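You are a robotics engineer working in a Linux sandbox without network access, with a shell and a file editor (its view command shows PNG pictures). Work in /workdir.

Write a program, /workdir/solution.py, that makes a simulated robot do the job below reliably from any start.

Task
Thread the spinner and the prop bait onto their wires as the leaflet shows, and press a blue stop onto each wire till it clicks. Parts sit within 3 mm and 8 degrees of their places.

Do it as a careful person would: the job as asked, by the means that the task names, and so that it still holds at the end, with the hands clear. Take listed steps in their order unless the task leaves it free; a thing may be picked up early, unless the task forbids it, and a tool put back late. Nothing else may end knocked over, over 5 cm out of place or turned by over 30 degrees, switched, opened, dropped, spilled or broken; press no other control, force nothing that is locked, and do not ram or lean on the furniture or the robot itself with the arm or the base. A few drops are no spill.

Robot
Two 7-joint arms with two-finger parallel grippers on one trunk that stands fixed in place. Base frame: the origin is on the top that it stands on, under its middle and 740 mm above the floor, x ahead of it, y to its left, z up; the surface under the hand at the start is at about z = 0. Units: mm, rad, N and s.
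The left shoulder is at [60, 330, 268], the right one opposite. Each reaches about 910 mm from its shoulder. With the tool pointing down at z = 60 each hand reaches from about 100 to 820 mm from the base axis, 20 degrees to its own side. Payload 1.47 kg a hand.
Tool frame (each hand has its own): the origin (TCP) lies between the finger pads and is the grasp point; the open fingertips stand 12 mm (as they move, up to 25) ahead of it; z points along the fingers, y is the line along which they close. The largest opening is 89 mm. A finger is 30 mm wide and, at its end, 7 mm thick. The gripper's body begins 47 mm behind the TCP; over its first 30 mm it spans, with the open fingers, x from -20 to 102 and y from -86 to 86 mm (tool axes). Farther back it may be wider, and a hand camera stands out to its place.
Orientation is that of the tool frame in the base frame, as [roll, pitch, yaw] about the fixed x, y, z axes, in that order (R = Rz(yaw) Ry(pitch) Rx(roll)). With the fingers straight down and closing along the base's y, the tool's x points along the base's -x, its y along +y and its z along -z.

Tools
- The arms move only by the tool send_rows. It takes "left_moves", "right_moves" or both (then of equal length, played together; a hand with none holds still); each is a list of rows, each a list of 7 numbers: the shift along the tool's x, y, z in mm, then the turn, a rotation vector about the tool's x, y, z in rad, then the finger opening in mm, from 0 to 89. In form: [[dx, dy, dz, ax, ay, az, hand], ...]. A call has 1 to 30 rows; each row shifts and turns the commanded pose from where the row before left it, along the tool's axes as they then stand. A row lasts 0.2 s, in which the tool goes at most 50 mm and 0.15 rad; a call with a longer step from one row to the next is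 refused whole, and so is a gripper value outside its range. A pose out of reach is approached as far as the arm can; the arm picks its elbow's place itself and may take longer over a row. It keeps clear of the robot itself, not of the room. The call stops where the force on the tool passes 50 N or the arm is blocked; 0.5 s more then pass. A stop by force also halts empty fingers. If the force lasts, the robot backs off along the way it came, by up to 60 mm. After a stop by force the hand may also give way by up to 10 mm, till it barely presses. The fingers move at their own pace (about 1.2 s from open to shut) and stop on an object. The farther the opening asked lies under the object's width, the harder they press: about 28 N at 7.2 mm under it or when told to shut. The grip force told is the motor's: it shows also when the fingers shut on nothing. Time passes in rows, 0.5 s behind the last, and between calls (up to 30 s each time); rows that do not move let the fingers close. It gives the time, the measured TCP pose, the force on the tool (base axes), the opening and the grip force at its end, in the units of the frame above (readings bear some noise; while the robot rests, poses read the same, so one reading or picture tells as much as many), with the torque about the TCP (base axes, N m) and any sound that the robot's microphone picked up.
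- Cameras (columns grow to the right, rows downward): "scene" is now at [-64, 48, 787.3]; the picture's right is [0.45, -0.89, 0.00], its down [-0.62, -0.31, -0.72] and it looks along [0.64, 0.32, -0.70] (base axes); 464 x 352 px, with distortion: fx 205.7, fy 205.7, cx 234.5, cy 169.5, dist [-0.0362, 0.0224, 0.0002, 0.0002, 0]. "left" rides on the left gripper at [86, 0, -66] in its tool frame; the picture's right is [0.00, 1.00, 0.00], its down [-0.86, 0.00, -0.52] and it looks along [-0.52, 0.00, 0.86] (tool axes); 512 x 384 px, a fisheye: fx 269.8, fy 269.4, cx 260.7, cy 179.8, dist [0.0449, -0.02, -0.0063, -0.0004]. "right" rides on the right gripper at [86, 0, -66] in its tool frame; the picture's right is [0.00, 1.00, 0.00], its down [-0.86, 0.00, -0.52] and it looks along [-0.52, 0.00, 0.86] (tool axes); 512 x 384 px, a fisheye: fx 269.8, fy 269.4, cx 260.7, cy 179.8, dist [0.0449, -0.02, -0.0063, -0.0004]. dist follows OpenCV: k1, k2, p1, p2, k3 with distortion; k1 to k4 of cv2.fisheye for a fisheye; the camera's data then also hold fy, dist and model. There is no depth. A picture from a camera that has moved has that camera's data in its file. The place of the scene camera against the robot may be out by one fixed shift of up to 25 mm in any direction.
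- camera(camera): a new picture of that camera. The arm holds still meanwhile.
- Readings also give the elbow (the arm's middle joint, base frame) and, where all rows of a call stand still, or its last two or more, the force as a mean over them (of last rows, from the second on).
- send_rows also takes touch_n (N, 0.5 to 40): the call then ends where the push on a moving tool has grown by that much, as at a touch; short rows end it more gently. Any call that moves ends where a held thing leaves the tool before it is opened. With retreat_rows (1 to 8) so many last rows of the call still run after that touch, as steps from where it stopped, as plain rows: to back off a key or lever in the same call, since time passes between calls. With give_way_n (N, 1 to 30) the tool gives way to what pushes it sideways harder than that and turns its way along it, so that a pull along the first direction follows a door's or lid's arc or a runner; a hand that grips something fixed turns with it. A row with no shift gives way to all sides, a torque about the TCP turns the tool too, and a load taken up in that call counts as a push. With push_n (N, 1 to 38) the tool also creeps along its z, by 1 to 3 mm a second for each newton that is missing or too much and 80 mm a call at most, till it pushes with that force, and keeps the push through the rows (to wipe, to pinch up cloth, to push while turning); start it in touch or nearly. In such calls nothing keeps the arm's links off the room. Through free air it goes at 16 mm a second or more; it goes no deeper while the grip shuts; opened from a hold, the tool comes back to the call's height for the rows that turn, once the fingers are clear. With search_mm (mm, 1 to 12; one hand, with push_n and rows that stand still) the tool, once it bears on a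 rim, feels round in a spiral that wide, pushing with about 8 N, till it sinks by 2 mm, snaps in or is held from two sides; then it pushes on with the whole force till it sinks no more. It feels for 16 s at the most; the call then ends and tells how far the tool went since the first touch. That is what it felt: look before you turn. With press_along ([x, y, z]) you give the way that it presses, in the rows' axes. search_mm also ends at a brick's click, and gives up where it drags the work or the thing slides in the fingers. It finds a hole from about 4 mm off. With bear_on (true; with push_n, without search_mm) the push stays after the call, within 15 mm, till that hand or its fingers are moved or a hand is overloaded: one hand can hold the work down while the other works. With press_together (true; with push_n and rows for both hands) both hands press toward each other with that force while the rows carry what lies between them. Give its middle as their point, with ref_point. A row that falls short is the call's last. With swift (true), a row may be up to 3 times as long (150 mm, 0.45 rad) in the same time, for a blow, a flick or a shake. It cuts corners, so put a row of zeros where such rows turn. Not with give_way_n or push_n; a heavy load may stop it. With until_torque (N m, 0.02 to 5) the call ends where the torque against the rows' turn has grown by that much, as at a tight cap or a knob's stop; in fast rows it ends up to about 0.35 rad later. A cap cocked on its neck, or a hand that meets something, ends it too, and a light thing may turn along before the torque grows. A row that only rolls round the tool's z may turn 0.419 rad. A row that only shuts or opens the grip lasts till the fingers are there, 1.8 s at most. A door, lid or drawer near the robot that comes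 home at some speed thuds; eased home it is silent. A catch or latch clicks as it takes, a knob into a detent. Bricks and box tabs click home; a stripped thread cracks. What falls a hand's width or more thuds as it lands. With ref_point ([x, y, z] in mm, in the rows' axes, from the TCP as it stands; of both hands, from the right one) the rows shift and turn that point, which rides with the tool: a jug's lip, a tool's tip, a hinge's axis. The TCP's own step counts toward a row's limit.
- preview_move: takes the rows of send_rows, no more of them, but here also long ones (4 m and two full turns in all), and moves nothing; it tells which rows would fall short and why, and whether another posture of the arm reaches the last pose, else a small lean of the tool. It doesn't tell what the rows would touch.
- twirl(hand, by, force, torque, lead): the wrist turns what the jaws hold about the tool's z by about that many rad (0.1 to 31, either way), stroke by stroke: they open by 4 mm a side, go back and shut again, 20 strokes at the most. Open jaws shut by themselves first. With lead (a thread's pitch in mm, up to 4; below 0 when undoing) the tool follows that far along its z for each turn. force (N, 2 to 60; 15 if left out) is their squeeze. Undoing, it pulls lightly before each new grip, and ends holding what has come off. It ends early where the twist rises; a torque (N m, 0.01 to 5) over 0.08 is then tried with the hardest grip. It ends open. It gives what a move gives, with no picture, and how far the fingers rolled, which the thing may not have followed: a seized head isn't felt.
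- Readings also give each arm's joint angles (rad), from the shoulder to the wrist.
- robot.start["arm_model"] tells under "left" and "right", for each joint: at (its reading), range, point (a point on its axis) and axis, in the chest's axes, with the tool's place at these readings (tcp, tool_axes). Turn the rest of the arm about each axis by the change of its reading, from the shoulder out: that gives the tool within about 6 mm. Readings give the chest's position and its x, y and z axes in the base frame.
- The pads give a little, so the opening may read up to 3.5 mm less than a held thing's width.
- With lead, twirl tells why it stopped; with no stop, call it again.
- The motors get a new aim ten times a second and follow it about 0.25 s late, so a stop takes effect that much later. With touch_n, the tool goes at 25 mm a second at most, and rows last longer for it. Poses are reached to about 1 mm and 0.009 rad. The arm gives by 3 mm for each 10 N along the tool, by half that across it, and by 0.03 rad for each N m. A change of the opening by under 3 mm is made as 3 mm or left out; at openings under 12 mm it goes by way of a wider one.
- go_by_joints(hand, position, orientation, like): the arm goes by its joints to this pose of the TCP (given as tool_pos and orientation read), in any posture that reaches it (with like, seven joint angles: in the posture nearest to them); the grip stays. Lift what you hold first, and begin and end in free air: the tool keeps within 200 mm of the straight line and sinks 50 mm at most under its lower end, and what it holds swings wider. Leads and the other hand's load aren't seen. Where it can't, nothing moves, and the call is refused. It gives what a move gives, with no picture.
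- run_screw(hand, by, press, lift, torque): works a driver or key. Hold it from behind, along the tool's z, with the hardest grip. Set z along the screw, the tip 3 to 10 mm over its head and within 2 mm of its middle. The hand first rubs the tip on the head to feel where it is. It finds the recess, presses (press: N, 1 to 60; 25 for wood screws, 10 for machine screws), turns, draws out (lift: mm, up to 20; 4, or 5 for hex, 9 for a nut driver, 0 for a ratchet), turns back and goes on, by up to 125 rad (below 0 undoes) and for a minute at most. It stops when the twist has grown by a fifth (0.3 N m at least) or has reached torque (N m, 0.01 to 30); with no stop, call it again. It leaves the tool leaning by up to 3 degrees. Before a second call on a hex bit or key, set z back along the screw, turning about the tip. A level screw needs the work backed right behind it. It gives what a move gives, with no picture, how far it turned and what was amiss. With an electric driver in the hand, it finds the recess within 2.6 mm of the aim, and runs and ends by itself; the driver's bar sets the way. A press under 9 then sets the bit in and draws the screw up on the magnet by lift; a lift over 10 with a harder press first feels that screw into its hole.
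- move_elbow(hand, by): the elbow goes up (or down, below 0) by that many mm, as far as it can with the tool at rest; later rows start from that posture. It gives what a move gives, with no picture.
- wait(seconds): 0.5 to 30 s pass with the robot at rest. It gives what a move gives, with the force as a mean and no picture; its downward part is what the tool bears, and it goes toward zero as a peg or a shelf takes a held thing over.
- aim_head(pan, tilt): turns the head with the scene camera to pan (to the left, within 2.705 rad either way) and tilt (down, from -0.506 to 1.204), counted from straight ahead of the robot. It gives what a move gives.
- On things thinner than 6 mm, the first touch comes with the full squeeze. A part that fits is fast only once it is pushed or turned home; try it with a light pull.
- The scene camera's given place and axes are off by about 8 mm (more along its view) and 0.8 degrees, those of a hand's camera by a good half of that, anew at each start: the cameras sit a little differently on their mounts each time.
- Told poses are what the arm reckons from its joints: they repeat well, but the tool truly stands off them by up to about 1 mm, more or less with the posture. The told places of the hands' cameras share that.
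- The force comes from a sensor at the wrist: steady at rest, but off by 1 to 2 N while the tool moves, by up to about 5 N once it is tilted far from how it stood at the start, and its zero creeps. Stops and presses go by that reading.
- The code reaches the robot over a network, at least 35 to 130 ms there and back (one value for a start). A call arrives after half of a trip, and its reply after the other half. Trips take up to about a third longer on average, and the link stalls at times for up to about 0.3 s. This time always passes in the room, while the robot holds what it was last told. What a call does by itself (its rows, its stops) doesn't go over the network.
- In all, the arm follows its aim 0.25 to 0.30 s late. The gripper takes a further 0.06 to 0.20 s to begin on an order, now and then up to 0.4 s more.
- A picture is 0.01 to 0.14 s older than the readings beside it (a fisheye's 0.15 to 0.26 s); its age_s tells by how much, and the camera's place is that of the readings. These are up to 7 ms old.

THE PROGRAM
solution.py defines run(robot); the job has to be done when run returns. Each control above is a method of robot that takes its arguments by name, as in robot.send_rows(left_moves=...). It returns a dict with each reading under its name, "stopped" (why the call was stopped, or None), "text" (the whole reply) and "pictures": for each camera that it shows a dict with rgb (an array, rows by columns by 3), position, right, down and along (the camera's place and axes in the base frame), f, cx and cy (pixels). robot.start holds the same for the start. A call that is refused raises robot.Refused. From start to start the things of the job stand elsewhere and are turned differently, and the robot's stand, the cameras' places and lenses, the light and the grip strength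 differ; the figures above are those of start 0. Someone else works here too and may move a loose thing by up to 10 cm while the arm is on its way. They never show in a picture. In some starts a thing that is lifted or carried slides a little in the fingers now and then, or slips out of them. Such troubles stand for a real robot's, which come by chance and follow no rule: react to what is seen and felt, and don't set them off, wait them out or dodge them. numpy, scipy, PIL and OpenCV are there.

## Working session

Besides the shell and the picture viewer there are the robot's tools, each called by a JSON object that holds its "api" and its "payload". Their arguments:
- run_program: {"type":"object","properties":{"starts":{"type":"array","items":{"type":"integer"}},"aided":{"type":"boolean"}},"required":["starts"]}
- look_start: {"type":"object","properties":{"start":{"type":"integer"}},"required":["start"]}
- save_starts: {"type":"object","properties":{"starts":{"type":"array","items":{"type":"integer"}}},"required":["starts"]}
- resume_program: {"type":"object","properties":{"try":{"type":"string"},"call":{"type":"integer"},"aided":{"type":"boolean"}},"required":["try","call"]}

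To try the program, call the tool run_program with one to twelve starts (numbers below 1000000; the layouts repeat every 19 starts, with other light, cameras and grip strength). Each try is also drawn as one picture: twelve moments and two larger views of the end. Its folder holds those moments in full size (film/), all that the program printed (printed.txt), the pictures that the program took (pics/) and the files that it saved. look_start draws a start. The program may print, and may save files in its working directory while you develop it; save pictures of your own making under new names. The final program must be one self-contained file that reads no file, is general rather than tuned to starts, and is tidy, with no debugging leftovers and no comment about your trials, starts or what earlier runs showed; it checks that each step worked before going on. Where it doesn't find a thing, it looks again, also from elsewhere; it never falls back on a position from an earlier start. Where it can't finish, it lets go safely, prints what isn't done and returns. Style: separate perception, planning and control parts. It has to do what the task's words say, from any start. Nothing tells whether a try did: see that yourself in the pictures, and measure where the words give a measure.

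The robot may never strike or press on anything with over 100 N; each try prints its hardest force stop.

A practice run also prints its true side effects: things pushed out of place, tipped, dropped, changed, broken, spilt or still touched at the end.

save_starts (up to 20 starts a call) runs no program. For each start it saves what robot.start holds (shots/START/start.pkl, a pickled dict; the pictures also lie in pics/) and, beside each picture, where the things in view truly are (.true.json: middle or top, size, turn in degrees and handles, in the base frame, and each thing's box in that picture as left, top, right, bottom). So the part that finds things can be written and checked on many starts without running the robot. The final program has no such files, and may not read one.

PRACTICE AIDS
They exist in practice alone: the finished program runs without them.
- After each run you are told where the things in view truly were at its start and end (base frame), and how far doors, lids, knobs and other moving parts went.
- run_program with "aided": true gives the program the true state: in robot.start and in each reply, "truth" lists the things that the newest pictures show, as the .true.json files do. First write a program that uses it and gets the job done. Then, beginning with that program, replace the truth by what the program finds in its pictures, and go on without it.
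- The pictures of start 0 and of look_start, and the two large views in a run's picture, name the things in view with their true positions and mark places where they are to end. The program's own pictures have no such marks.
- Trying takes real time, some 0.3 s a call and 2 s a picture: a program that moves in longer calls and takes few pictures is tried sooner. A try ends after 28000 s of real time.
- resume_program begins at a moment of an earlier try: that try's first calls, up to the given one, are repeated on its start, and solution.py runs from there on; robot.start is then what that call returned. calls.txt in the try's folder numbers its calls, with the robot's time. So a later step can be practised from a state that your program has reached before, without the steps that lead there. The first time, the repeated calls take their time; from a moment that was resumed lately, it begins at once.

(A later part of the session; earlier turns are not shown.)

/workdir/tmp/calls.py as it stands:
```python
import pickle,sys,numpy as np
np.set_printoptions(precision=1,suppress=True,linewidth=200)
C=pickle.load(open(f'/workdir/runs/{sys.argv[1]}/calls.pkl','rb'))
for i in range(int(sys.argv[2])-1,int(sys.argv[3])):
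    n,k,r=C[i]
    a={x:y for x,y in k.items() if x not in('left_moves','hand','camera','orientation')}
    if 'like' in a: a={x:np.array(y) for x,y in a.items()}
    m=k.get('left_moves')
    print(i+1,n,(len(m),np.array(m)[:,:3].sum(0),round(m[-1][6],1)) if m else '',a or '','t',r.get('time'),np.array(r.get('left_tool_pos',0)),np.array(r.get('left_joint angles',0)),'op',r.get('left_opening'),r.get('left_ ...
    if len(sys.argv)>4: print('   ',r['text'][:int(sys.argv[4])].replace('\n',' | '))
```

{"api": "run_program", "payload": {"starts": [39,41,42,43,44,45,46,47,48,49,50,51], "aided": true}}

```text
start 39: the program ran to its end; ended at 872 s after 557 calls; force stops 0; side effects: none; picture: runs/039_start39/film.png
truly, at the start (base frame, mm): wire holder middle [610.0, 348.0, 88.0], turned 36.0 degrees; lure skirt middle [557.0, 478.0, 21.0], turned 67.0 degrees; bullet weight middle [750.0, 330.0, 14.0], turned 76.0 degrees; red bead middle [510.0, 450.0, 7.0], turned 108.0 degrees; spinner blade middle [710.0, 681.0, 6.0], turned 43.0 degrees; white bead middle [598.0, 183.0, 7.0], turned 42.0 degrees; lure propeller middle [409.0, 206.0, 26.0], turned -139.0 degrees; white bead middle [712.0, 516.0, 19.0], turned 35.0 degrees; striped lure body middle [562.0, 421.0, 24.0], turned -44.0 degrees; red bead middle [540.0, 394.0, 7.0], turned 168.0 degrees; lure head middle [572.0, 621.0, 13.0], turned -140.0 degrees; lure propeller middle [450.0, 159.0, 26.0], turned -139.0 degrees; wire stop middle [510.0, 275.0, 7.0], turned 36.0 degrees; wire stop middle [629.0, 229.0, 7.0], turned 74.0 degrees; lure parts board middle [431.0, 181.0, 14.0], turned -139.0 degrees; blue t-shirt middle [241.0, 24.0, 30.0], its own corners (two of the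 hem, then the upper outer ends) [[345.0, 79.0, 3.0], [204.0, 67.0, 2.0], [205.0, 47.0, 14.0], [321.0, -2.0, 1.0]], the middle of its top edge [176.0, -1.0, 5.0], 19% lying open
truly, at the end (base frame, mm): wire holder middle [610.0, 348.0, 88.0], turned 36.0 degrees; lure skirt middle [569.0, 318.0, 61.0], turned 80.0 degrees; bullet weight middle [570.0, 319.0, 95.0], turned 96.0 degrees; red bead middle [650.0, 378.0, 121.0], turned 98.0 degrees; spinner blade middle [580.0, 327.0, 121.0], turned 38.0 degrees; white bead middle [650.0, 378.0, 59.0], turned 41.0 degrees; lure propeller middle [651.0, 378.0, 159.0], turned -141.0 degrees; white bead middle [570.0, 319.0, 144.0], turned 38.0 degrees; striped lure body middle [650.0, 378.0, 90.0], turned -40.0 degrees; red bead middle [570.0, 319.0, 116.0], turned 174.0 degrees; lure head middle [650.0, 378.0, 140.0], turned -143.0 degrees; lure propeller middle [650.0, 378.0, 46.0], turned -144.0 degrees; wire stop middle [650.0, 378.0, 176.0], turned 23.0 degrees; wire stop middle [570.0, 319.0, 162.0], turned 75.0 degrees; lure parts board middle [706.0, 517.0, 21.0], turned -132.0 degrees; leaflet middle [777.0, 163.0, 133.0], turned -135.0 degrees
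Both lures are threaded, and both stops clicked.

start 41: the program ran to its end; ended at 1341 s after 856 calls; force stops 0; side effects: wire white04 on the floor; picture: runs/039_start41/film.png
truly, at the start (base frame, mm): wire holder middle [568.0, 380.0, 88.0], turned 171.0 degrees; lure skirt middle [694.0, 271.0, 21.0], turned -8.0 degrees; bullet weight middle [892.0, 425.0, 14.0], turned 169.0 degrees; red bead middle [689.0, 325.0, 7.0], turned 15.0 degrees; spinner blade middle [807.0, 401.0, 16.0], turned -27.0 degrees; white bead middle [648.0, 215.0, 7.0], turned 39.0 degrees; lure propeller middle [371.0, 269.0, 26.0], turned -122.0 degrees; white bead middle [716.0, 353.0, 7.0], turned 9.0 degrees; striped lure body middle [338.0, 286.0, 36.0], turned 142.0 degrees; red bead middle [610.0, 580.0, 7.0], turned 158.0 degrees; lure head middle [838.0, 521.0, 13.0], turned 152.0 degrees; lure propeller middle [425.0, 236.0, 26.0], turned -122.0 degrees; wire stop middle [620.0, 661.0, 7.0], turned -17.0 degrees; wire stop middle [612.0, 227.0, 7.0], turned 93.0 degrees; lure parts board middle [399.0, 252.0, 14.0], turned -122.0 degrees; blue t-shirt middle [241.0, 24.0, 30.0], its own corners (two of the hem, then the upper outer ends) [[345.0, 79.0, 3.0], [204.0, 67.0, 2.0], [205.0, 47.0, 14.0], [321.0, -2.0, 1.0]], the middle of its top edge [176.0, -1.0, 5.0], 19% lying open
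truly, at the end (base frame, mm): wire holder middle [568.0, 380.0, 88.0], turned 171.0 degrees; lure skirt middle [618.0, 372.0, 61.0], turned -34.0 degrees; bullet weight middle [618.0, 373.0, 95.0], turned -170.0 degrees; red bead middle [519.0, 387.0, 121.0], turned -11.0 degrees; spinner blade middle [605.0, 375.0, 121.0], turned 171.0 degrees; lure propeller middle [371.0, 269.0, 26.0], turned -122.0 degrees; white bead middle [519.0, 387.0, 59.0], turned -16.0 degrees; striped lure body middle [519.0, 387.0, 90.0], turned 164.0 degrees; red bead middle [618.0, 372.0, 116.0], turned 179.0 degrees; lure head middle [519.0, 387.0, 140.0], turned -176.0 degrees; lure propeller middle [519.0, 388.0, 46.0], turned 168.0 degrees; wire stop middle [620.0, 661.0, 7.0], turned -17.0 degrees; wire stop middle [612.0, 227.0, 7.0], turned 93.0 degrees; leaflet middle [777.0, 163.0, 133.0], turned -135.0 degrees; lure parts board middle [723.0, 479.0, 21.0], turned -135.0 degrees; long spacer middle [917.0, 562.0, 37.0], turned -135.0 degrees
Not done: white bead on the spinner, propeller on the prop bait, stop on the spinner, stop on the prop bait. Stopped because the hand finds no way to take the part.

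start 42: the program ran to its end; ended at 1499 s after 703 calls; force stops 0; side effects: none; picture: runs/039_start42/film.png
truly, at the start (base frame, mm): wire holder middle [646.0, 370.0, 88.0], turned -123.0 degrees; lure skirt middle [772.0, 363.0, 21.0], turned 39.0 degrees; bullet weight middle [525.0, 466.0, 14.0], turned -40.0 degrees; red bead middle [333.0, 296.0, 7.0], turned -92.0 degrees; spinner blade middle [578.0, 519.0, 6.0], turned -62.0 degrees; white bead middle [297.0, 277.0, 7.0], turned -158.0 degrees; lure propeller middle [441.0, 256.0, 26.0], turned -136.0 degrees; white bead middle [733.0, 325.0, 7.0], turned 62.0 degrees; striped lure body middle [638.0, 219.0, 24.0], turned 52.0 degrees; red bead middle [495.0, 375.0, 7.0], turned 8.0 degrees; lure head middle [902.0, 505.0, 13.0], turned 86.0 degrees; lure propeller middle [485.0, 211.0, 26.0], turned -136.0 degrees; wire stop middle [569.0, 619.0, 7.0], turned -91.0 degrees; wire stop middle [436.0, 180.0, 19.0], turned 131.0 degrees; lure parts board middle [464.0, 232.0, 14.0], turned -136.0 degrees; blue t-shirt middle [276.0, 59.0, 30.0], its own corners (two of the hem, then the upper outer ends) [[381.0, 114.0, 3.0], [239.0, 103.0, 2.0], [240.0, 83.0, 14.0], [357.0, 34.0, 1.0]], the middle of its top edge [212.0, 35.0, 5.0], 19% lying open
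truly, at the end (base frame, mm): wire holder middle [646.0, 370.0, 88.0], turned -123.0 degrees; lure skirt middle [673.0, 411.0, 61.0], turned 82.0 degrees; red bead middle [619.0, 328.0, 121.0], turned -86.0 degrees; spinner blade middle [667.0, 400.0, 121.0], turned -122.0 degrees; white bead middle [297.0, 277.0, 7.0], turned -158.0 degrees; lure propeller middle [441.0, 256.0, 26.0], turned -136.0 degrees; white bead middle [619.0, 327.0, 59.0], turned 57.0 degrees; striped lure body middle [619.0, 328.0, 90.0], turned 47.0 degrees; lure head middle [925.0, 502.0, 13.0], turned 134.0 degrees; lure propeller middle [619.0, 327.0, 46.0], turned -123.0 degrees; wire stop middle [569.0, 619.0, 7.0], turned -91.0 degrees; wire stop middle [436.0, 180.0, 19.0], turned 131.0 degrees; long spacer middle [953.0, 597.0, 37.0], turned -135.0 degrees; long spacer middle [989.0, 634.0, 37.0], turned -135.0 degrees; short spacer middle [913.0, 637.0, 24.0], turned -135.0 degrees; short spacer middle [950.0, 674.0, 24.0], turned -135.0 degrees
Not done: head on the prop bait, white bead on the spinner, propeller on the prop bait, stop on the spinner, stop on the prop bait. Stopped because the part could not be brought onto its wire.

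start 43: the program ran to its end; ended at 1288 s after 798 calls; force stops 0; side effects: none; picture: runs/039_start43/film.png
truly, at the start (base frame, mm): wire holder middle [590.0, 292.0, 88.0], turned -32.0 degrees; lure skirt middle [569.0, 438.0, 21.0], turned -130.0 degrees; bullet weight middle [541.0, 517.0, 14.0], turned 86.0 degrees; red bead middle [322.0, 199.0, 7.0], turned 114.0 degrees; spinner blade middle [750.0, 478.0, 18.0], turned -80.0 degrees; white bead middle [460.0, 334.0, 7.0], turned -92.0 degrees; lure propeller middle [415.0, 250.0, 26.0], turned -135.0 degrees; white bead middle [712.0, 300.0, 7.0], turned -74.0 degrees; striped lure body middle [470.0, 383.0, 24.0], turned 38.0 degrees; red bead middle [736.0, 432.0, 24.0], turned -62.0 degrees; lure head middle [844.0, 425.0, 13.0], turned 56.0 degrees; lure propeller middle [460.0, 205.0, 26.0], turned -135.0 degrees; wire stop middle [638.0, 628.0, 19.0], turned -116.0 degrees; wire stop middle [476.0, 73.0, 7.0], turned -7.0 degrees; blue t-shirt middle [241.0, 24.0, 30.0], its own corners (two of the hem, then the upper outer ends) [[345.0, 79.0, 3.0], [204.0, 67.0, 2.0], [205.0, 47.0, 14.0], [321.0, -2.0, 1.0]], the middle of its top edge [176.0, -1.0, 5.0], 19% lying open; lure parts board middle [438.0, 226.0, 14.0], turned -135.0 degrees
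truly, at the end (base frame, mm): wire holder middle [591.0, 292.0, 88.0], turned -32.0 degrees; lure skirt middle [548.0, 318.0, 61.0], turned -116.0 degrees; bullet weight middle [548.0, 318.0, 95.0], turned 95.0 degrees; red bead middle [547.0, 318.0, 116.0], turned 135.0 degrees; spinner blade middle [559.0, 311.0, 121.0], turned -33.0 degrees; white bead middle [548.0, 318.0, 144.0], turned -89.0 degrees; lure propeller middle [633.0, 265.0, 159.0], turned 149.0 degrees; white bead middle [633.0, 266.0, 59.0], turned -55.0 degrees; striped lure body middle [633.0, 266.0, 90.0], turned 56.0 degrees; red bead middle [633.0, 266.0, 121.0], turned 82.0 degrees; lure head middle [633.0, 266.0, 140.0], turned 147.0 degrees; lure propeller middle [633.0, 266.0, 46.0], turned 151.0 degrees; wire stop middle [633.0, 266.0, 176.0], turned -104.0 degrees; wire stop middle [548.0, 318.0, 162.0], turned 22.0 degrees; leaflet middle [777.0, 163.0, 133.0], turned -135.0 degrees; lure parts board middle [438.0, 226.0, 14.0], turned -135.0 degrees
Both lures are threaded, and both stops clicked.

start 44: the program ran to its end; ended at 2379 s after 1461 calls; force stops 0; side effects: none; picture: runs/039_start44/film.png
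truly, at the start (base frame, mm): wire holder middle [607.0, 323.0, 88.0], turned -13.0 degrees; lure skirt middle [811.0, 375.0, 21.0], turned 62.0 degrees; bullet weight middle [653.0, 563.0, 26.0], turned -174.0 degrees; red bead middle [431.0, 317.0, 7.0], turned -160.0 degrees; spinner blade middle [520.0, 527.0, 6.0], turned 130.0 degrees; white bead middle [296.0, 228.0, 7.0], turned 52.0 degrees; lure propeller middle [417.0, 233.0, 26.0], turned -133.0 degrees; striped lure body middle [527.0, 258.0, 11.0], turned -43.0 degrees; red bead middle [735.0, 531.0, 19.0], turned 63.0 degrees; lure head middle [599.0, 614.0, 13.0], turned -43.0 degrees; lure propeller middle [463.0, 189.0, 26.0], turned -133.0 degrees; wire stop middle [536.0, 241.0, 7.0], turned -21.0 degrees; wire stop middle [463.0, 460.0, 7.0], turned -117.0 degrees; blue t-shirt middle [241.0, 24.0, 30.0], its own corners (two of the hem, then the upper outer ends) [[345.0, 79.0, 3.0], [204.0, 67.0, 2.0], [205.0, 47.0, 14.0], [321.0, -2.0, 1.0]], the middle of its top edge [176.0, -1.0, 5.0], 19% lying open; lure parts board middle [441.0, 210.0, 14.0], turned -133.0 degrees
truly, at the end (base frame, mm): wire holder middle [607.0, 322.0, 88.0], turned -14.0 degrees; lure skirt middle [559.0, 334.0, 61.0], turned 43.0 degrees; bullet weight middle [559.0, 335.0, 95.0], turned 158.0 degrees; red bead middle [656.0, 310.0, 121.0], turned 160.0 degrees; spinner blade middle [572.0, 332.0, 120.0], turned -8.0 degrees; white bead middle [656.0, 311.0, 59.0], turned 79.0 degrees; lure propeller middle [656.0, 310.0, 159.0], turned 166.0 degrees; white bead middle [559.0, 334.0, 144.0], turned -56.0 degrees; striped lure body middle [656.0, 311.0, 90.0], turned 25.0 degrees; red bead middle [559.0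, 335.0, 116.0], turned 38.0 degrees; lure head middle [656.0, 310.0, 140.0], turned -20.0 degrees; lure propeller middle [656.0, 311.0, 46.0], turned 163.0 degrees; wire stop middle [656.0, 311.0, 176.0], turned -119.0 degrees; wire stop middle [559.0, 334.0, 162.0], turned -99.0 degrees; leaflet middle [777.0, 163.0, 133.0], turned -135.0 degrees; lure parts board middle [714.0, 502.0, 21.0], turned -135.0 degrees
Both lures are threaded, and both stops clicked.

start 45: the program ran to its end; ended at 1117 s after 709 calls; force stops 0; side effects: none; picture: runs/039_start45/film.png
truly, at the start (base frame, mm): wire holder middle [644.0, 282.0, 88.0], turned -143.0 degrees; lure skirt middle [886.0, 525.0, 14.0], turned 127.0 degrees; bullet weight middle [673.0, 518.0, 26.0], turned 86.0 degrees; red bead middle [567.0, 358.0, 7.0], turned -68.0 degrees; spinner blade middle [620.0, 646.0, 6.0], turned 152.0 degrees; white bead middle [594.0, 437.0, 7.0], turned 144.0 degrees; lure propeller middle [382.0, 267.0, 26.0], turned -144.0 degrees; white bead middle [748.0, 650.0, 7.0], turned -2.0 degrees; striped lure body middle [505.0, 308.0, 24.0], turned -173.0 degrees; red bead middle [430.0, 458.0, 7.0], turned 166.0 degrees; lure head middle [749.0, 439.0, 25.0], turned -167.0 degrees; lure propeller middle [419.0, 216.0, 26.0], turned -144.0 degrees; wire stop middle [792.0, 491.0, 19.0], turned 33.0 degrees; wire stop middle [450.0, 363.0, 7.0], turned -172.0 degrees; lure parts board middle [402.0, 240.0, 14.0], turned -144.0 degrees; blue t-shirt middle [241.0, 24.0, 30.0], its own corners (two of the hem, then the upper outer ends) [[345.0, 79.0, 3.0], [204.0, 67.0, 2.0], [205.0, 47.0, 14.0], [321.0, -2.0, 1.0]], the middle of its top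 edge [176.0, -1.0, 5.0], 19% lying open
truly, at the end (base frame, mm): wire holder middle [644.0, 282.0, 88.0], turned -143.0 degrees; lure skirt middle [684.0, 311.0, 61.0], turned 103.0 degrees; bullet weight middle [684.0, 312.0, 95.0], turned 85.0 degrees; red bead middle [684.0, 312.0, 116.0], turned -95.0 degrees; spinner blade middle [673.0, 303.0, 120.0], turned -142.0 degrees; white bead middle [604.0, 252.0, 59.0], turned 164.0 degrees; lure propeller middle [604.0, 252.0, 159.0], turned -143.0 degrees; white bead middle [684.0, 311.0, 144.0], turned 2.0 degrees; striped lure body middle [604.0, 251.0, 90.0], turned -166.0 degrees; red bead middle [604.0, 252.0, 121.0], turned 144.0 degrees; lure head middle [604.0, 251.0, 140.0], turned -146.0 degrees; lure propeller middle [604.0, 252.0, 46.0], turned -143.0 degrees; wire stop middle [604.0, 252.0, 176.0], turned 39.0 degrees; wire stop middle [684.0, 312.0, 162.0], turned -151.0 degrees; leaflet middle [777.0, 163.0, 133.0], turned -135.0 degrees; lure parts board middle [402.0, 240.0, 14.0], turned -144.0 degrees
Both lures are threaded, and both stops clicked.

start 46: the program ran to its end; ended at 906 s after 594 calls; force stops 0; side effects: none; picture: runs/039_start46/film.png
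truly, at the start (base frame, mm): wire holder middle [580.0, 369.0, 88.0], turned -135.0 degrees; lure skirt middle [551.0, 541.0, 21.0], turned -172.0 degrees; bullet weight middle [545.0, 448.0, 14.0], turned -77.0 degrees; red bead middle [477.0, 404.0, 7.0], turned -156.0 degrees; spinner blade middle [504.0, 453.0, 6.0], turned -39.0 degrees; white bead middle [587.0, 192.0, 7.0], turned -1.0 degrees; lure propeller middle [421.0, 222.0, 26.0], turned -133.0 degrees; white bead middle [687.0, 443.0, 19.0], turned -21.0 degrees; striped lure body middle [620.0, 275.0, 24.0], turned 164.0 degrees; lure head middle [693.0, 662.0, 13.0], turned 163.0 degrees; lure propeller middle [467.0, 179.0, 26.0], turned -133.0 degrees; wire stop middle [367.0, 151.0, 7.0], turned -122.0 degrees; blue t-shirt middle [241.0, 24.0, 30.0], its own corners (two of the hem, then the upper outer ends) [[345.0, 79.0, 3.0], [204.0, 67.0, 2.0], [205.0, 47.0, 14.0], [321.0, -2.0, 1.0]], the middle of its top edge [176.0, -1.0, 5.0], 19% lying open; lure parts board middle [445.0, 199.0, 14.0], turned -133.0 degrees; leaflet middle [752.0, 158.0, 133.0], turned -135.0 degrees
truly, at the end (base frame, mm): wire holder middle [581.0, 369.0, 88.0], turned -135.0 degrees; lure skirt middle [616.0, 404.0, 61.0], turned -165.0 degrees; bullet weight middle [616.0, 404.0, 95.0], turned -68.0 degrees; red bead middle [545.0, 334.0, 121.0], turned -155.0 degrees; spinner blade middle [606.0, 395.0, 121.0], turned -138.0 degrees; white bead middle [545.0, 334.0, 59.0], turned 33.0 degrees; lure propeller middle [545.0, 334.0, 159.0], turned -135.0 degrees; white bead middle [616.0, 404.0, 144.0], turned 26.0 degrees; striped lure body middle [545.0, 333.0, 90.0], turned 163.0 degrees; red bead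 middle [616.0, 404.0, 116.0], turned 41.0 degrees; lure head middle [545.0, 334.0, 140.0], turned -137.0 degrees; lure propeller middle [546.0, 334.0, 46.0], turned 44.0 degrees; wire stop middle [616.0, 404.0, 162.0], turned 42.0 degrees; wire stop middle [545.0, 334.0, 176.0], turned -105.0 degrees; lure parts board middle [445.0, 199.0, 14.0], turned -133.0 degrees; leaflet middle [752.0, 158.0, 133.0], turned -135.0 degrees
Both lures are threaded, and both stops clicked.

start 47: the program ran to its end; ended at 1172 s after 720 calls; force stops 0; side effects: none; picture: runs/039_start47/film.png
truly, at the start (base frame, mm): wire holder middle [586.0, 325.0, 88.0], turned -13.0 degrees; lure skirt middle [770.0, 371.0, 21.0], turned 152.0 degrees; bullet weight middle [739.0, 461.0, 26.0], turned 86.0 degrees; red bead middle [351.0, 197.0, 7.0], turned -152.0 degrees; spinner blade middle [411.0, 379.0, 6.0], turned -168.0 degrees; white bead middle [503.0, 245.0, 19.0], turned -152.0 degrees; lure propeller middle [415.0, 250.0, 26.0], turned -135.0 degrees; white bead middle [809.0, 474.0, 19.0], turned 78.0 degrees; striped lure body middle [409.0, 143.0, 24.0], turned -167.0 degrees; red bead middle [769.0, 576.0, 7.0], turned 123.0 degrees; lure head middle [690.0, 682.0, 13.0], turned -109.0 degrees; lure propeller middle [460.0, 205.0, 26.0], turned -135.0 degrees; wire stop middle [618.0, 660.0, 7.0], turned -24.0 degrees; wire stop middle [284.0, 312.0, 7.0], turned 113.0 degrees; blue t-shirt middle [241.0, 24.0, 30.0], its own corners (two of the hem, then the upper outer ends) [[345.0, 79.0, 3.0], [204.0, 67.0, 2.0], [205.0, 47.0, 14.0], [321.0, -2.0, 1.0]], the middle of its top edge [176.0, -1.0, 5.0], 19% lying open; lure parts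 board middle [438.0, 226.0, 14.0], turned -135.0 degrees
truly, at the end (base frame, mm): wire holder middle [586.0, 325.0, 88.0], turned -13.0 degrees; lure skirt middle [537.0, 336.0, 61.0], turned 155.0 degrees; bullet weight middle [537.0, 336.0, 95.0], turned 89.0 degrees; red bead middle [634.0, 314.0, 121.0], turned -57.0 degrees; spinner blade middle [550.0, 334.0, 121.0], turned -11.0 degrees; white bead middle [634.0, 315.0, 59.0], turned -138.0 degrees; lure propeller middle [635.0, 314.0, 159.0], turned 168.0 degrees; white bead middle [537.0, 336.0, 144.0], turned 87.0 degrees; striped lure body middle [635.0, 314.0, 90.0], turned -153.0 degrees; red bead middle [537.0, 336.0, 116.0], turned 107.0 degrees; lure head middle [634.0, 314.0, 140.0], turned 167.0 degrees; lure propeller middle [634.0, 315.0, 46.0], turned 172.0 degrees; wire stop middle [537.0, 336.0, 162.0], turned -53.0 degrees; wire stop middle [634.0, 314.0, 176.0], turned 132.0 degrees; leaflet middle [785.0, 187.0, 133.0], turned -136.0 degrees; lure parts board middle [698.0, 504.0, 21.0], turned -128.0 degrees
Both lures are threaded, and both stops clicked.

start 48: the program ran to its end; ended at 1437 s after 920 calls; force stops 0; side effects: none; picture: runs/039_start48/film.png
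truly, at the start (base frame, mm): wire holder middle [632.0, 328.0, 88.0], turned -133.0 degrees; lure skirt middle [805.0, 376.0, 21.0], turned -56.0 degrees; bullet weight middle [521.0, 414.0, 14.0], turned -116.0 degrees; red bead middle [426.0, 437.0, 7.0], turned 173.0 degrees; spinner blade middle [672.0, 555.0, 18.0], turned -45.0 degrees; white bead middle [538.0, 358.0, 7.0], turned -121.0 degrees; lure propeller middle [419.0, 219.0, 26.0], turned -133.0 degrees; white bead middle [492.0, 487.0, 7.0], turned -152.0 degrees; striped lure body middle [600.0, 187.0, 24.0], turned 26.0 degrees; red bead middle [465.0, 388.0, 7.0], turned 157.0 degrees; lure head middle [564.0, 452.0, 13.0], turned -131.0 degrees; lure propeller middle [465.0, 175.0, 26.0], turned -133.0 degrees; wire stop middle [610.0, 493.0, 7.0], turned 11.0 degrees; wire stop middle [447.0, 328.0, 7.0], turned 166.0 degrees; blue t-shirt middle [241.0, 24.0, 30.0], its own corners (two of the hem, then the upper outer ends) [[345.0, 79.0, 3.0], [204.0, 67.0, 2.0], [205.0, 47.0, 14.0], [321.0, -2.0, 1.0]], the middle of its top edge [176.0, -1.0, 5.0], 19% lying open; lure parts board middle [443.0, 196.0, 14.0], turned -133.0 degrees
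truly, at the end (base frame, mm): wire holder middle [632.0, 328.0, 88.0], turned -133.0 degrees; lure skirt middle [666.0, 365.0, 61.0], turned 7.0 degrees; bullet weight middle [666.0, 364.0, 95.0], turned -144.0 degrees; red bead middle [598.0, 292.0, 121.0], turned 171.0 degrees; spinner blade middle [657.0, 355.0, 120.0], turned -133.0 degrees; white bead middle [666.0, 365.0, 144.0], turned -90.0 degrees; lure propeller middle [598.0, 291.0, 159.0], turned -132.0 degrees; white bead middle [599.0, 291.0, 59.0], turned -159.0 degrees; striped lure body middle [598.0, 291.0, 90.0], turned 13.0 degrees; red bead middle [666.0, 365.0, 116.0], turned 146.0 degrees; lure head middle [598.0, 291.0, 140.0], turned -135.0 degrees; lure propeller middle [598.0, 291.0, 46.0], turned -136.0 degrees; wire stop middle [666.0, 365.0, 162.0], turned 15.0 degrees; wire stop middle [598.0, 291.0, 176.0], turned 167.0 degrees; leaflet middle [777.0, 163.0, 133.0], turned -135.0 degrees; lure parts board middle [443.0, 196.0, 14.0], turned -133.0 degrees
Both lures are threaded, and both stops clicked.

start 49: the program ran to its end; ended at 1338 s after 797 calls; force stops 0; side effects: none; picture: runs/039_start49/film.png
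truly, at the start (base frame, mm): wire holder middle [569.0, 331.0, 88.0], turned 122.0 degrees; lure skirt middle [547.0, 525.0, 21.0], turned 112.0 degrees; bullet weight middle [695.0, 437.0, 26.0], turned -31.0 degrees; red bead middle [589.0, 443.0, 7.0], turned -161.0 degrees; spinner blade middle [670.0, 517.0, 18.0], turned -14.0 degrees; white bead middle [568.0, 150.0, 7.0], turned -31.0 degrees; lure propeller middle [399.0, 287.0, 26.0], turned -131.0 degrees; white bead middle [408.0, 453.0, 7.0], turned -89.0 degrees; striped lure body middle [622.0, 195.0, 24.0], turned 98.0 degrees; red bead middle [845.0, 405.0, 7.0], turned 84.0 degrees; lure head middle [480.0, 445.0, 13.0], turned -64.0 degrees; lure propeller middle [447.0, 246.0, 26.0], turned -131.0 degrees; wire stop middle [582.0, 614.0, 7.0], turned -117.0 degrees; wire stop middle [432.0, 125.0, 7.0], turned 62.0 degrees; leaflet middle [777.0, 163.0, 133.0], turned -135.0 degrees; blue t-shirt middle [241.0, 24.0, 30.0], its own corners (two of the hem, then the upper outer ends) [[345.0, 79.0, 3.0], [204.0, 67.0, 2.0], [205.0, 47.0, 14.0], [321.0, -2.0, 1.0]], the middle of its top edge [176.0, -1.0, 5.0], 19% lying open
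truly, at the end (base frame, mm): wire holder middle [569.0, 331.0, 88.0], turned 122.0 degrees; lure skirt middle [595.0, 288.0, 61.0], turned 114.0 degrees; bullet weight middle [596.0, 289.0, 95.0], turned -47.0 degrees; red bead middle [543.0, 373.0, 121.0], turned 83.0 degrees; spinner blade middle [588.0, 300.0, 121.0], turned 122.0 degrees; white bead middle [543.0, 373.0, 59.0], turned -15.0 degrees; lure propeller middle [543.0, 373.0, 159.0], turned 122.0 degrees; white bead middle [595.0, 288.0, 144.0], turned -105.0 degrees; striped lure body middle [543.0, 373.0, 90.0], turned 114.0 degrees; red bead middle [596.0, 288.0, 116.0], turned 115.0 degrees; lure head middle [543.0, 374.0, 140.0], turned -59.0 degrees; lure propeller middle [543.0, 374.0, 46.0], turned 124.0 degrees; wire stop middle [595.0, 288.0, 162.0], turned -147.0 degrees; wire stop middle [543.0, 373.0, 176.0], turned 64.0 degrees; lure parts board middle [424.0, 265.0, 14.0], turned -131.0 degrees; lure parts board middle [707.0, 507.0, 21.0], turned -132.0 degrees
Both lures are threaded, and both stops clicked.

start 50: the program ran to its end; ended at 1249 s after 779 calls; force stops 0; side effects: none; picture: runs/039_start50/film.png
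truly, at the start (base frame, mm): wire holder middle [619.0, 322.0, 88.0], turned -135.0 degrees; lure skirt middle [559.0, 503.0, 21.0], turned 50.0 degrees; bullet weight middle [759.0, 583.0, 14.0], turned -58.0 degrees; red bead middle [528.0, 428.0, 7.0], turned 173.0 degrees; spinner blade middle [547.0, 354.0, 6.0], turned 54.0 degrees; white bead middle [395.0, 169.0, 19.0], turned -61.0 degrees; lure propeller middle [395.0, 272.0, 26.0], turned -146.0 degrees; white bead middle [867.0, 425.0, 7.0], turned 25.0 degrees; striped lure body middle [340.0, 319.0, 36.0], turned 59.0 degrees; red bead middle [494.0, 543.0, 7.0], turned -154.0 degrees; lure head middle [640.0, 217.0, 13.0], turned 175.0 degrees; lure propeller middle [429.0, 220.0, 26.0], turned -146.0 degrees; wire stop middle [751.0, 383.0, 19.0], turned -174.0 degrees; wire stop middle [327.0, 220.0, 6.0], turned -178.0 degrees; blue t-shirt middle [241.0, 24.0, 30.0], its own corners (two of the hem, then the upper outer ends) [[345.0, 79.0, 3.0], [204.0, 67.0, 2.0], [205.0, 47.0, 14.0], [321.0, -2.0, 1.0]], the middle of its top edge [176.0, -1.0, 5.0], 19% lying open; lure parts board middle [413.0, 245.0, 14.0], turned -146.0 degrees
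truly, at the end (base frame, mm): wire holder middle [619.0, 322.0, 88.0], turned -135.0 degrees; lure skirt middle [654.0, 357.0, 61.0], turned 70.0 degrees; bullet weight middle [655.0, 357.0, 95.0], turned -84.0 degrees; red bead middle [583.0, 286.0, 121.0], turned 173.0 degrees; spinner blade middle [645.0, 347.0, 121.0], turned -130.0 degrees; white bead middle [584.0, 286.0, 59.0], turned -62.0 degrees; lure propeller middle [583.0, 286.0, 159.0], turned -134.0 degrees; white bead middle [654.0, 357.0, 144.0], turned 94.0 degrees; striped lure body middle [583.0, 286.0, 90.0], turned 59.0 degrees; red bead middle [654.0, 357.0, 116.0], turned -153.0 degrees; lure head middle [583.0, 286.0, 140.0], turned -141.0 degrees; lure propeller middle [583.0, 286.0, 46.0], turned -137.0 degrees; wire stop middle [654.0, 357.0, 162.0], turned -174.0 degrees; wire stop middle [583.0, 286.0, 176.0], turned -90.0 degrees; leaflet middle [777.0, 163.0, 133.0], turned -135.0 degrees; lure parts board middle [413.0, 245.0, 14.0], turned -146.0 degrees
Both lures are threaded, and both stops clicked.

start 51: the program ran to its end; ended at 933 s after 585 calls; force stops 0; side effects: none; picture: runs/039_start51/film.png
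truly, at the start (base frame, mm): wire holder middle [618.0, 332.0, 88.0], turned -146.0 degrees; lure skirt middle [585.0, 483.0, 21.0], turned -93.0 degrees; bullet weight middle [629.0, 614.0, 14.0], turned 135.0 degrees; red bead middle [515.0, 72.0, 7.0], turned 33.0 degrees; spinner blade middle [530.0, 529.0, 6.0], turned 85.0 degrees; white bead middle [501.0, 361.0, 7.0], turned 47.0 degrees; lure propeller middle [390.0, 254.0, 26.0], turned -125.0 degrees; white bead middle [671.0, 232.0, 7.0], turned 66.0 degrees; striped lure body middle [369.0, 337.0, 36.0], turned 54.0 degrees; red bead middle [438.0, 408.0, 7.0], turned 64.0 degrees; lure head middle [837.0, 415.0, 13.0], turned 47.0 degrees; lure propeller middle [441.0, 219.0, 26.0], turned -125.0 degrees; wire stop middle [537.0, 373.0, 7.0], turned 155.0 degrees; wire stop middle [413.0, 308.0, 19.0], turned 169.0 degrees; lure parts board middle [417.0, 236.0, 14.0], turned -125.0 degrees; leaflet middle [777.0, 163.0, 133.0], turned -135.0 degrees
truly, at the end (base frame, mm): wire holder middle [618.0, 332.0, 88.0], turned -146.0 degrees; lure skirt middle [659.0, 360.0, 61.0], turned -128.0 degrees; bullet weight middle [660.0, 360.0, 95.0], turned 137.0 degrees; red bead middle [660.0, 359.0, 116.0], turned 33.0 degrees; spinner blade middle [648.0, 353.0, 121.0], turned -149.0 degrees; white bead middle [660.0, 360.0, 144.0], turned 23.0 degrees; lure propeller middle [577.0, 304.0, 159.0], turned -145.0 degrees; white bead middle [577.0, 303.0, 59.0], turned 88.0 degrees; striped lure body middle [577.0, 303.0, 90.0], turned 43.0 degrees; red bead middle [577.0, 304.0, 121.0], turned 69.0 degrees; lure head middle [577.0, 303.0, 140.0], turned 35.0 degrees; lure propeller middle [577.0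, 303.0, 46.0], turned -144.0 degrees; wire stop middle [660.0, 360.0, 162.0], turned 158.0 degrees; wire stop middle [577.0, 303.0, 176.0], turned 160.0 degrees; leaflet middle [777.0, 163.0, 133.0], turned -135.0 degrees; lure parts board middle [417.0, 236.0, 14.0], turned -125.0 degrees
Both lures are threaded, and both stops clicked.
```

```bash
cd /workdir; cat tmp/ev.sh; bash tmp/ev.sh 039_start41 039_start42 039_start44 2>&1 | cut -c1-200 | head -120
```

```text
#!/bin/bash
# notable events of runs
for r in "$@"; do echo "### $r"; grep -E "=====|SLIP|MISSED|touched|no route|no grasp|refused|REFUSED|swing off|STOPPED|short|wriggled|look for|set down|SHIFT|enter False|real time|turning|turned" runs/$r/dbg.txt | awk '{ if ($2=="=====") {h=$0; next} if (h!="") {print h; h=""} print }' | cut -c1-170; done
### 039_start41
[70] ===== skirt spinner 127.4
[100]   wriggled to 157.0 [ 0.1 -0.6  0. ]
[112] ===== white bead prop bait 195.8
[135] SLIPPED 0.0 [510.9 390.1 222.4] stopped in row 5 (left hand): the held thing left the tool; the commanded pose is now the measured one
[185] look for white bead [(array([889.1, 690.2,  15.8]), array([ 0.9, -0.3, -0. ]))]
[263] ===== striped body prop bait 412.9
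[277] STOPPED None
[278] no grasp [337.4 285.1  36. ] [0. 0. 1.]
[421] ===== spinner blade spinner 657.4
[489] turning 140 -8 0
[495]   turned (0.6893301986792788, 0.0026897970090447383) [-0.9 -1.9  0.4]
[522] ===== head prop bait 817.9
[573] turning 160 171 0
[583]   turned (0.9849047591437639, 0.0026260003510325557) [ 0.  -0.7  0.5]
[595] turning 165 176 0
[603]   turned (1.0285678587567948, 0.001730205843776321) [-0.3 -0.4  0.3]
[610] ===== white bead spinner 935.1
[610] no grasp [889.1 690.2  15.8] [ 0.9 -0.3 -0. ]
[618] look for white bead []
[631] look for white bead []
[693] no grasp [532.6 384.4  26.2] [-0.  0.  1.]
[731] look for white bead [(array([620.6, 381.6,  21.4]), array([ 1. , -0.2, -0. ]))]
[731] no grasp [620.6 381.6  21.4] [ 1.  -0.2 -0. ]
[769] look for white bead [(array([538.5, 431.3,  24.1]), array([0., 0., 1.]))]
[769] no grasp [538.5 431.3  24.1] [0. 0. 1.]
[805] look for white bead [(array([628.8, 373.8,  21. ]), array([-0., -0.,  1.]))]
[805] no grasp [628.8 373.8  21. ] [-0. -0.  1.]
[855] no grasp [624.7 369.6  11.7] [ 0.3 -0.9  0.3]
[856] real time 1618
### 039_start42
[66] ===== skirt spinner 125.5
[92]   wriggled to 157.3 [-0.7  0.5 -1.2]
[249] ===== red bead prop bait 435.3
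[260] look for red bead []
[281] look for red bead [(array([329.3, 357.4,   7. ]), array([-0., -0.,  1.]))]
[281] no grasp [329.3 357.4   7. ] [-0. -0.  1.]
[432] ===== head prop bait 712.5
[446] STOPPED stopped in row 1 (left hand): the held thing left the tool; the commanded pose is now the measured one
[446] MISSED 0.0
[448] no grasp [900.7 505.2  12.5] [-0.  0.  1.]
[465] grasp [915.9 504.7  13. ] az -3 lean 60 Lt 79 pad [-7.5  0.  17.4] z 6 SHIFT op 39.191347167266386 [-0.8  0.9  0.8  1.3 -0.7  0.1 -0. ]
[473] no grasp [924.1 502.6  12.5] [-0.  0.  1.]
[496] no grasp [924.1 502.5  12.5] [ 0. -0.  1.]
[519] no grasp [924.  502.8  12.5] [-0.  0.  1.]
[542] no grasp [924.4 502.5  12.5] [-0.  0.  1.]
[565] no grasp [924.3 502.5  12.5] [-0.  0.  1.]
[588] no grasp [923.9 502.5  12.5] [-0.  0.  1.]
[611] no grasp [924.  502.6  12.5] [-0.  0.  1.]
[634] no grasp [924.  502.4  12.5] [ 0. -0.  1.]
[657] no grasp [923.9 502.4  12.5] [-0.  0.  1.]
[680] no grasp [924.1 502.5  12.5] [ 0. -0.  1.]
[703] real time 1959
### 039_start44
[30] ===== propeller prop bait 36.6
[71] turning 43 43 52
[80]   turned (1.5593116633774702, 0.003099914216442946) [-0.6 -0.3  2. ]
[126] ===== white bead prop bait 248.1
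[135] no grasp [829.5 499.9   7.4] [ 1.  -0.2  0. ]
[164] grasp [829.4 500.7   7.4] az 34 lean 24 Lt 105 pad [-10.7   0.   20.7] z 7 SHIFT op 30.97147861216917 [-0.1  0.7 -0.1  1.1 -0.1  1.   0.5]
[181] set down [589.5 437.3   6.4] [ 1.  -0.2 -0.1]
[222] ===== bullet weight spinner 408.1
[225] swing off 1.0150804572494907 0.0035104851336574825 [ 0.8 -0.  -0.8  2.6  0.  -0.9  0.1] [ 0.3 -0.  -0.4  2.6  0.  -0.9  0.1]
[261] ===== striped body prop bait 473.2
[261] no grasp [525.7 257.6  12.1] [0.9 0.5 0. ]
[322]   wriggled to 174.4 [-1.  -0.9  8.7]
[323] enter False [ 2.2 -0.8 -1.5] [ 0.  -0.6  5. ]
[388] ===== red bead prop bait 698.4
[398] no grasp [429.8 315.7   7. ] [0. 0. 1.]
[469] ===== spinner blade spinner 825.4
[498] enter False [-0.5 -0.3  1.8] [ 0.4 -1.7  2.2]
[509] enter False [ 0.1 -0.4  2.1] [ 0.7 -1.4  2.3]
[514] enter False [ 1.3 -0.3  7.3] [-0.6 -0.2  1.4]
[519] enter False [-2.2  1.1  2.4] [-0.6 -1.   2.3]
[530] enter False [0.9 3.9 5. ] [ 0.  -0.6  1.1]
[536] enter False [ 0.2 -0.4  3.2] [ 0.9 -0.5  2.2]
[542] enter False [ 9.  -1.5  3.4] [ 0.5 -0.5  2.2]
[559] SLIPPED 0.0 [554.9 339.6 237.6] stopped in row 5 (left hand): the held thing left the tool; the commanded pose is now the measured one
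[620] look for spinner blade []
[643] no grasp [534.2 229.8   5.2] [ 0.7 -0.3 -0.7]
[678] grasp [535.3 229.2   4.9] az -22 lean 0 Lt 137 pad [-8.6  0.  18.4] z 6 SHIFT op 18.317242364658796 [ 0.2 -0.1  0.   2.   0.   1.2 -0.2]
[702] set down [528.2 506.1  23.2] [0.9 0.1 0.5]
[704] no grasp [528.2 506.1  23.2] [0.9 0.1 0.5]
[745] look for spinner blade [(array([551.5, 503.8,  10.7]), array([0. , 0.3, 1. ]))]
[745] no grasp [551.5 503.8  10.7] [0.  0.3 1. ]
[785] grasp [548.9 512.6  10. ] az -52 lean 0 Lt 87 pad [-11.    0.   20.5] z 6 SHIFT op 47.70566248055556 [-0.3  0.1 -0.1  1.8  0.   1.2 -1.3]
[809] set down [527.1 506.3  15.7] [ 0.4 -0.   0.9]
[811] no grasp [527.1 506.3  15.7] [ 0.4 -0.   0.9]
[896] turning 14 14 30
[904]   turned (0.6417196377409545, 0.0021664122552820836) [ 0.8 -1.   1.3]
[954] ===== white bead spinner 1607.8
[954] no grasp [589.3 438.3   7. ] [-0.  0.  1.]
[958] swing off 0.4541311051027057 0.0031341915505836695 [-1.7  0.3  2.   2.4  0.5 -0.7 -1. ] [-1.6 -0.6  1.2  2.4 -0.6 -0.8  0.6]
[1045] ===== propeller prop bait 1758.7
[1101] turning 43 43 0
[1108]   turned (0.7789407210184556, 0.005342197256901553) [ 1.1 -0.5  0.3]
[1115] ===== stop spinner 1861.7
[1145]   wriggled to 156.6 [ 0.2 -0.2  2.5]
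[1175] short 4.2 0.01
[1176] short 5.7 0.0
[1177] short 7.0 0.01
[1178] short 7.6 0.01
[1179] ===== stop prop bait 1955.8
[1179] no grasp [591.7 172.4   5.8] [1.  0.1 0. ]
[1247] enter False [ 0.4  0.3 -1.1] [ 0.  -1.4  4.7]
[1260]   wriggled to 174.5 [-0.8 -1.3 10.1]
[1261] enter False [ 1.5 -0.2 -1.5] [ 0. -1.  6.]
[1269]   wriggled to 174.6 [ 0.6 -1.2  6.9]
[1270] enter False [ 2.7  1.8 -1.4] [ 0.1 -1.1  5.7]
[1344] look for stop []
[1367] no grasp [334.2 378.1   5.9] [-0.1  1.  -0. ]
[1454] short 4.3 0.0
[1455] short 5.7 0.01
[1456] short 7.2 0.01
[1457] short 8.6 0.01
[1458] short 10.1 0.01
[1459] short 10.6 0.01
[1461] real time 2689
```

```bash
cd /workdir; awk '/\[112\] =====/,/\[222\]/' runs/039_start41/dbg.txt | grep -v "] view" | cut -c1-260 | head -50; echo; awk '/\[432\] =====/,/\[500\]/' runs/039_start42/dbg.txt | grep -v "] view" | cut -c1-220 | head -40; python tmp/calls.py 039_start42 432 448
```

```text
[112] ===== white bead prop bait 195.8
[112] grasp [647.3 215.4   7. ] az -26 lean 46 Lt 46 pad [-11.3   0.   21.2] z 7  op 28.2 [ 0.2 -0.1 -0.   2.4  1.   0.2 -1.1]
[120] posture drift [0.05, 0.0, -0.05, 0.01, -0.02, 0.01, 0.03] [40.]
[120] again white bead [647.2 214.8   6.5] [-0.  0.  1.] 1.08 2
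[120] settled white bead above -0.5
[126] closed 13.2 [-0.2 -0.6  0.4]
[127] load [ 0.  -0.1  0. ]
[128] load [0.1 0.1 0.1]
[129] in hand -0.0 score 66 next 44
[129] thread plan -20 -165 59.882352941176464 [-0.4 -0.5 -0.1  2.6  0.9  0.7 -1.5]
[129] low way [array([641. , 217.6,  66.2]), array([474.1, 335.3,  66.2]), array([429.2, 367. ,  66.2]), array([429.2, 367. , 222.2])]
[133] in hand -0.0 score 142 next 94
[133] support 191
[133] holder [-0.5 -0.6  0. ] -0.0
[135] SLIPPED 0.0 [510.9 390.1 222.4] stopped in row 5 (left hand): the held thing left the tool; the commanded pose is now the measured one
[136] heard thud, thud
[149] support 198
[149] holder [-0.2 -0.1  0. ] 0.1
[149] on wire white bead 171
[149] shows 142 1.0 -0.1
[163] support 203
[163] holder [0.2 0.1 0. ] -0.0
[163] on wire white bead 171
[163] shows 143 1.0 0.02
[185] settled white bead above 8.4
[185] look for white bead [(array([889.1, 690.2,  15.8]), array([ 0.9, -0.3, -0. ]))]
[185] grasp [715.2 353.8   7. ] az 62 lean 46 Lt 46 pad [-11.3   0.   21.2] z 7  op 28.2 [ 0.1  0.4  0.2  1.6 -1.   1.2  1.8]
[193] posture drift [0.01, -0.0, -0.01, 0.0, 0.01, -0.01, 0.0] [40.]
[193] again white bead [715.3 352.5   9.3] [-0.  0.  1.] 1.08 2
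[193] settled white bead above 2.3
[199] closed 13.2 [ 0.3 -0.2  0.8]
[200] load [-0.1 -0.1  0.1]
[201] load [-0.2 -0.2  0. ]
[202] in hand 1.2 score 87 next 62
[202] thread plan 38 165 59.882352941176464 [ 0.3 -0.8 -0.2  2.8 -1.   0.8  1.4]
[202] low way [array([711.5, 347.1,  66.7]), array([575.9, 309.8,  66.7]), array([522.9, 295.2,  66.7]), array([522.9, 295.2, 222.7])]
[206] in hand -0.2 score 187 next 131
[206] support 187
[206] holder [ 0.  -0.7  0. ] -0.2
[211]   stopped at 172.9 [-0.6 -0.7  0.2]
[212] enter True [  0.6   0.2 -13.4] [-0.4 -0.1  0.6]
[215]   feel 3.5
[216] seated 9.7 [-2.3 -1.6  1.5]

[432] ===== head prop bait 712.5
[432] grasp [901.2 505.7  12.5] az -3 lean 46 Lt 46 pad [-11.9   0.   21.8] z 15  op 39.2 [-0.8  0.8  0.8  1.3 -0.5  0.4 -0.1]
[441] posture drift [0.02, -0.02, -0.06, 0.01, 0.1, -0.01, -0.05] [37.9]
[441] again head [900.7 505.2  12.1] [-0.  0.  1.] 1.08 2
[441] settled head above -0.4
[446] STOPPED stopped in row 1 (left hand): the held thing left the tool; the commanded pose is now the measured one
[446] closed 0.0 [ 0.1  0.4 -0. ]
[446] MISSED 0.0
[448] no grasp [900.7 505.2  12.5] [-0.  0.  1.]
[465] again head [915.9 504.7  11.1] [-0.6  0.1 -0.8] 0.71 4
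[465] settled head above -2.0
[465] grasp [915.9 504.7  13. ] az -3 lean 60 Lt 79 pad [-7.5  0.  17.4] z 6 SHIFT op 39.191347167266386 [-0.8  0.9  0.8  1.3 -0.7  0.1 -0. ]
[473] posture drift [0.01, -0.02, -0.04, 0.01, 0.11, -0.01, -0.07] [23.7]
[473] again head [924.1 502.6  12.5] [-0.  0.  1.] 1.08 6
[473] settled head above 0.0
[473] cannot go on to grasp [-0.6  1.5  0.8  0.8 -0.6  0.  -0.3]
[473] cannot go on to grasp [-0.6  1.5  0.8  0.8 -0.6  0.  -0.3]
[473] cannot go on to grasp [-0.6  1.5  0.8  0.8 -0.6  0.  -0.3]
[473] cannot go on to grasp [-0.6  1.5  0.8  0.8 -0.6  0.  -0.3]
[473] no grasp [924.1 502.6  12.5] [-0.  0.  1.]
[488] again head [924.  502.6  12.6] [-0.1  0.   1. ] 1.1 3
[488] settled head above 0.1
[488] grasp [924.  502.6  12.5] az -4 lean 58 Lt 58 pad [-9.   0.  18.9] z 10  op 39.2 [-0.8  0.9  0.8  1.3 -0.7  0.2 -0. ]
[496] posture drift [0.01, -0.02, -0.05, 0.02, 0.1, -0.02, -0.05] [20.7]
[496] again head [924.1 502.5  12.5] [-0.  0.  1.] 1.09 5
[496] settled head above -0.0
[496] cannot go on to grasp [-0.5  1.5  0.8  0.7 -0.6  0.1 -0.3]
[496] cannot go on to grasp [-0.5  1.5  0.8  0.7 -0.6  0.1 -0.3]
[496] cannot go on to grasp [-0.5  1.5  0.8  0.7 -0.6  0.1 -0.3]
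[496] cannot go on to grasp [-0.5  1.5  0.8  0.7 -0.6  0.1 -0.3]
[496] no grasp [924.1 502.5  12.5] [ 0. -0.  1.]
[511] again head [924.  502.7  12.6] [-0.1  0.   1. ] 1.09 3
[511] settled head above 0.1
[511] grasp [924.  502.7  12.5] az -4 lean 58 Lt 58 pad [-9.   0.  18.9] z 10  op 39.2 [-0.8  0.9  0.8  1.3 -0.7  0.2 -0. ]
[519] posture drift [0.01, -0.02, -0.05, 0.02, 0.11, -0.02, -0.06] [20.6]
[519] again head [924.  502.8  12.5] [-0.  0.  1.] 1.09 5
[519] settled head above -0.0
[519] cannot go on to grasp [-0.5  1.5  0.8  0.7 -0.6  0.1 -0.3]
[519] cannot go on to grasp [-0.5  1.5  0.8  0.7 -0.6  0.1 -0.3]
[519] cannot go on to grasp [-0.5  1.5  0.8  0.7 -0.6  0.1 -0.3]
432 camera   t None 0 0 op None None  
433 send_rows (2, array([ 18.6,   0. , -27.6]), 24.5)  t 717.2 [709.4 330.7 270.4] [ 0.7  0.5 -0.6  1.5 -0.3  0.9  1.3] op 24.8 0.1  
434 go_by_joints  {'position': array([752.5, 390.4, 270.3]), 'like': array([ 0.1,  0.5, -0.2,  1.4, -0.3,  0.9,  0.7])} t 718.8 [752.2 390.3 270.6] [ 0.1  0.5 -0.2  1.4 -0.3  0.9  0.7] op 24.8 0.0  
435 go_by_joints  {'position': array([795.6, 449.8, 270.1]), 'like': array([-0.4,  0.6,  0.4,  1.3, -0.3,  0.8,  0.2])} t 720.2 [795.5 449.2 269.9] [-0.4  0.6  0.4  1.3 -0.3  0.8  0.2] op 24.8 0.0  
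436 go_by_joints  {'position': array([838.8, 509.2, 270. ]), 'like': array([-0.8,  0.8,  0.8,  1.3, -0.5,  0.4, -0.1])} t 721.5 [839.1 508.9 269.8] [-0.7  0.8  0.7  1.3 -0.4  0.4 -0.1] op 24.8 0.1  
437 send_rows (1, array([0., 0., 0.]), 39.2)  t 722.7 [839.  509.4 269.8] [-0.7  0.8  0.7  1.3 -0.4  0.4 -0.1] op 38.8 0.0  
438 send_rows (9, array([-130. ,    0. ,  125.6]), 39.2)  t 725.2 [838.2 509.6  89.1] [-0.7  1.1  0.5  1.3 -0.5  0.1 -0.1] op 38.8 0.1  
439 camera   t None 0 0 op None None  
440 send_rows (4, array([27.4,  0. , 50. ]), 39.2)  t 726.8 [893.2 506.   74.9] [-0.5  1.3  0.6  0.9 -0.4  0.3 -0.2] op 38.8 0.0  
441 camera   t None 0 0 op None None  
442 send_rows (1, array([-0.3,  0.5, -0.3]), 39.2)  t 730.8 [893.1 506.   74.8] [-0.5  1.3  0.6  0.9 -0.4  0.3 -0.2] op 38.8 0.0  
443 send_rows (4, array([-7.6,  0. ,  7.3]), 39.2)  t 732.3 [893.  505.6  64.5] [-0.5  1.4  0.6  0.8 -0.4  0.3 -0.2] op 38.8 0.0  
444 send_rows (3, array([-0.3, -0.1,  0.8]), 39.2)  t 733.5 [893.  505.9  63.6] [-0.5  1.4  0.6  0.8 -0.4  0.3 -0.2] op 38.8 0.1  
445 send_rows (7, array([-17.7,  -0. ,  17. ]), 39.2) {'touch_n': 4} t 735.6 [893.4 506.   39.1] [-0.5  1.4  0.6  0.8 -0.4  0.3 -0.3] op 38.8 0.1  
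446 send_rows (1, array([0., 0., 0.]), 0.0)  t 737.0 [893.4 506.1  39.2] [-0.5  1.4  0.6  0.8 -0.4  0.3 -0.3] op 0.0 22.7 stopped in row 1 (left hand): the held thing left the tool;  
447 send_rows (1, array([0., 0., 0.]), 39.2)  t 738.6 [893.4 506.1  39. ] [-0.5  1.4  0.6  0.8 -0.4  0.3 -0.3] op 38.8 0.0  
448 send_rows (4, array([ 25.2,   0.5, -24.3]), 39.2)  t 740.2 [893.3 505.3  74.4] [-0.5  1.3  0.6  0.9 -0.4  0.3 -0.2] op 38.8 0.1  
```

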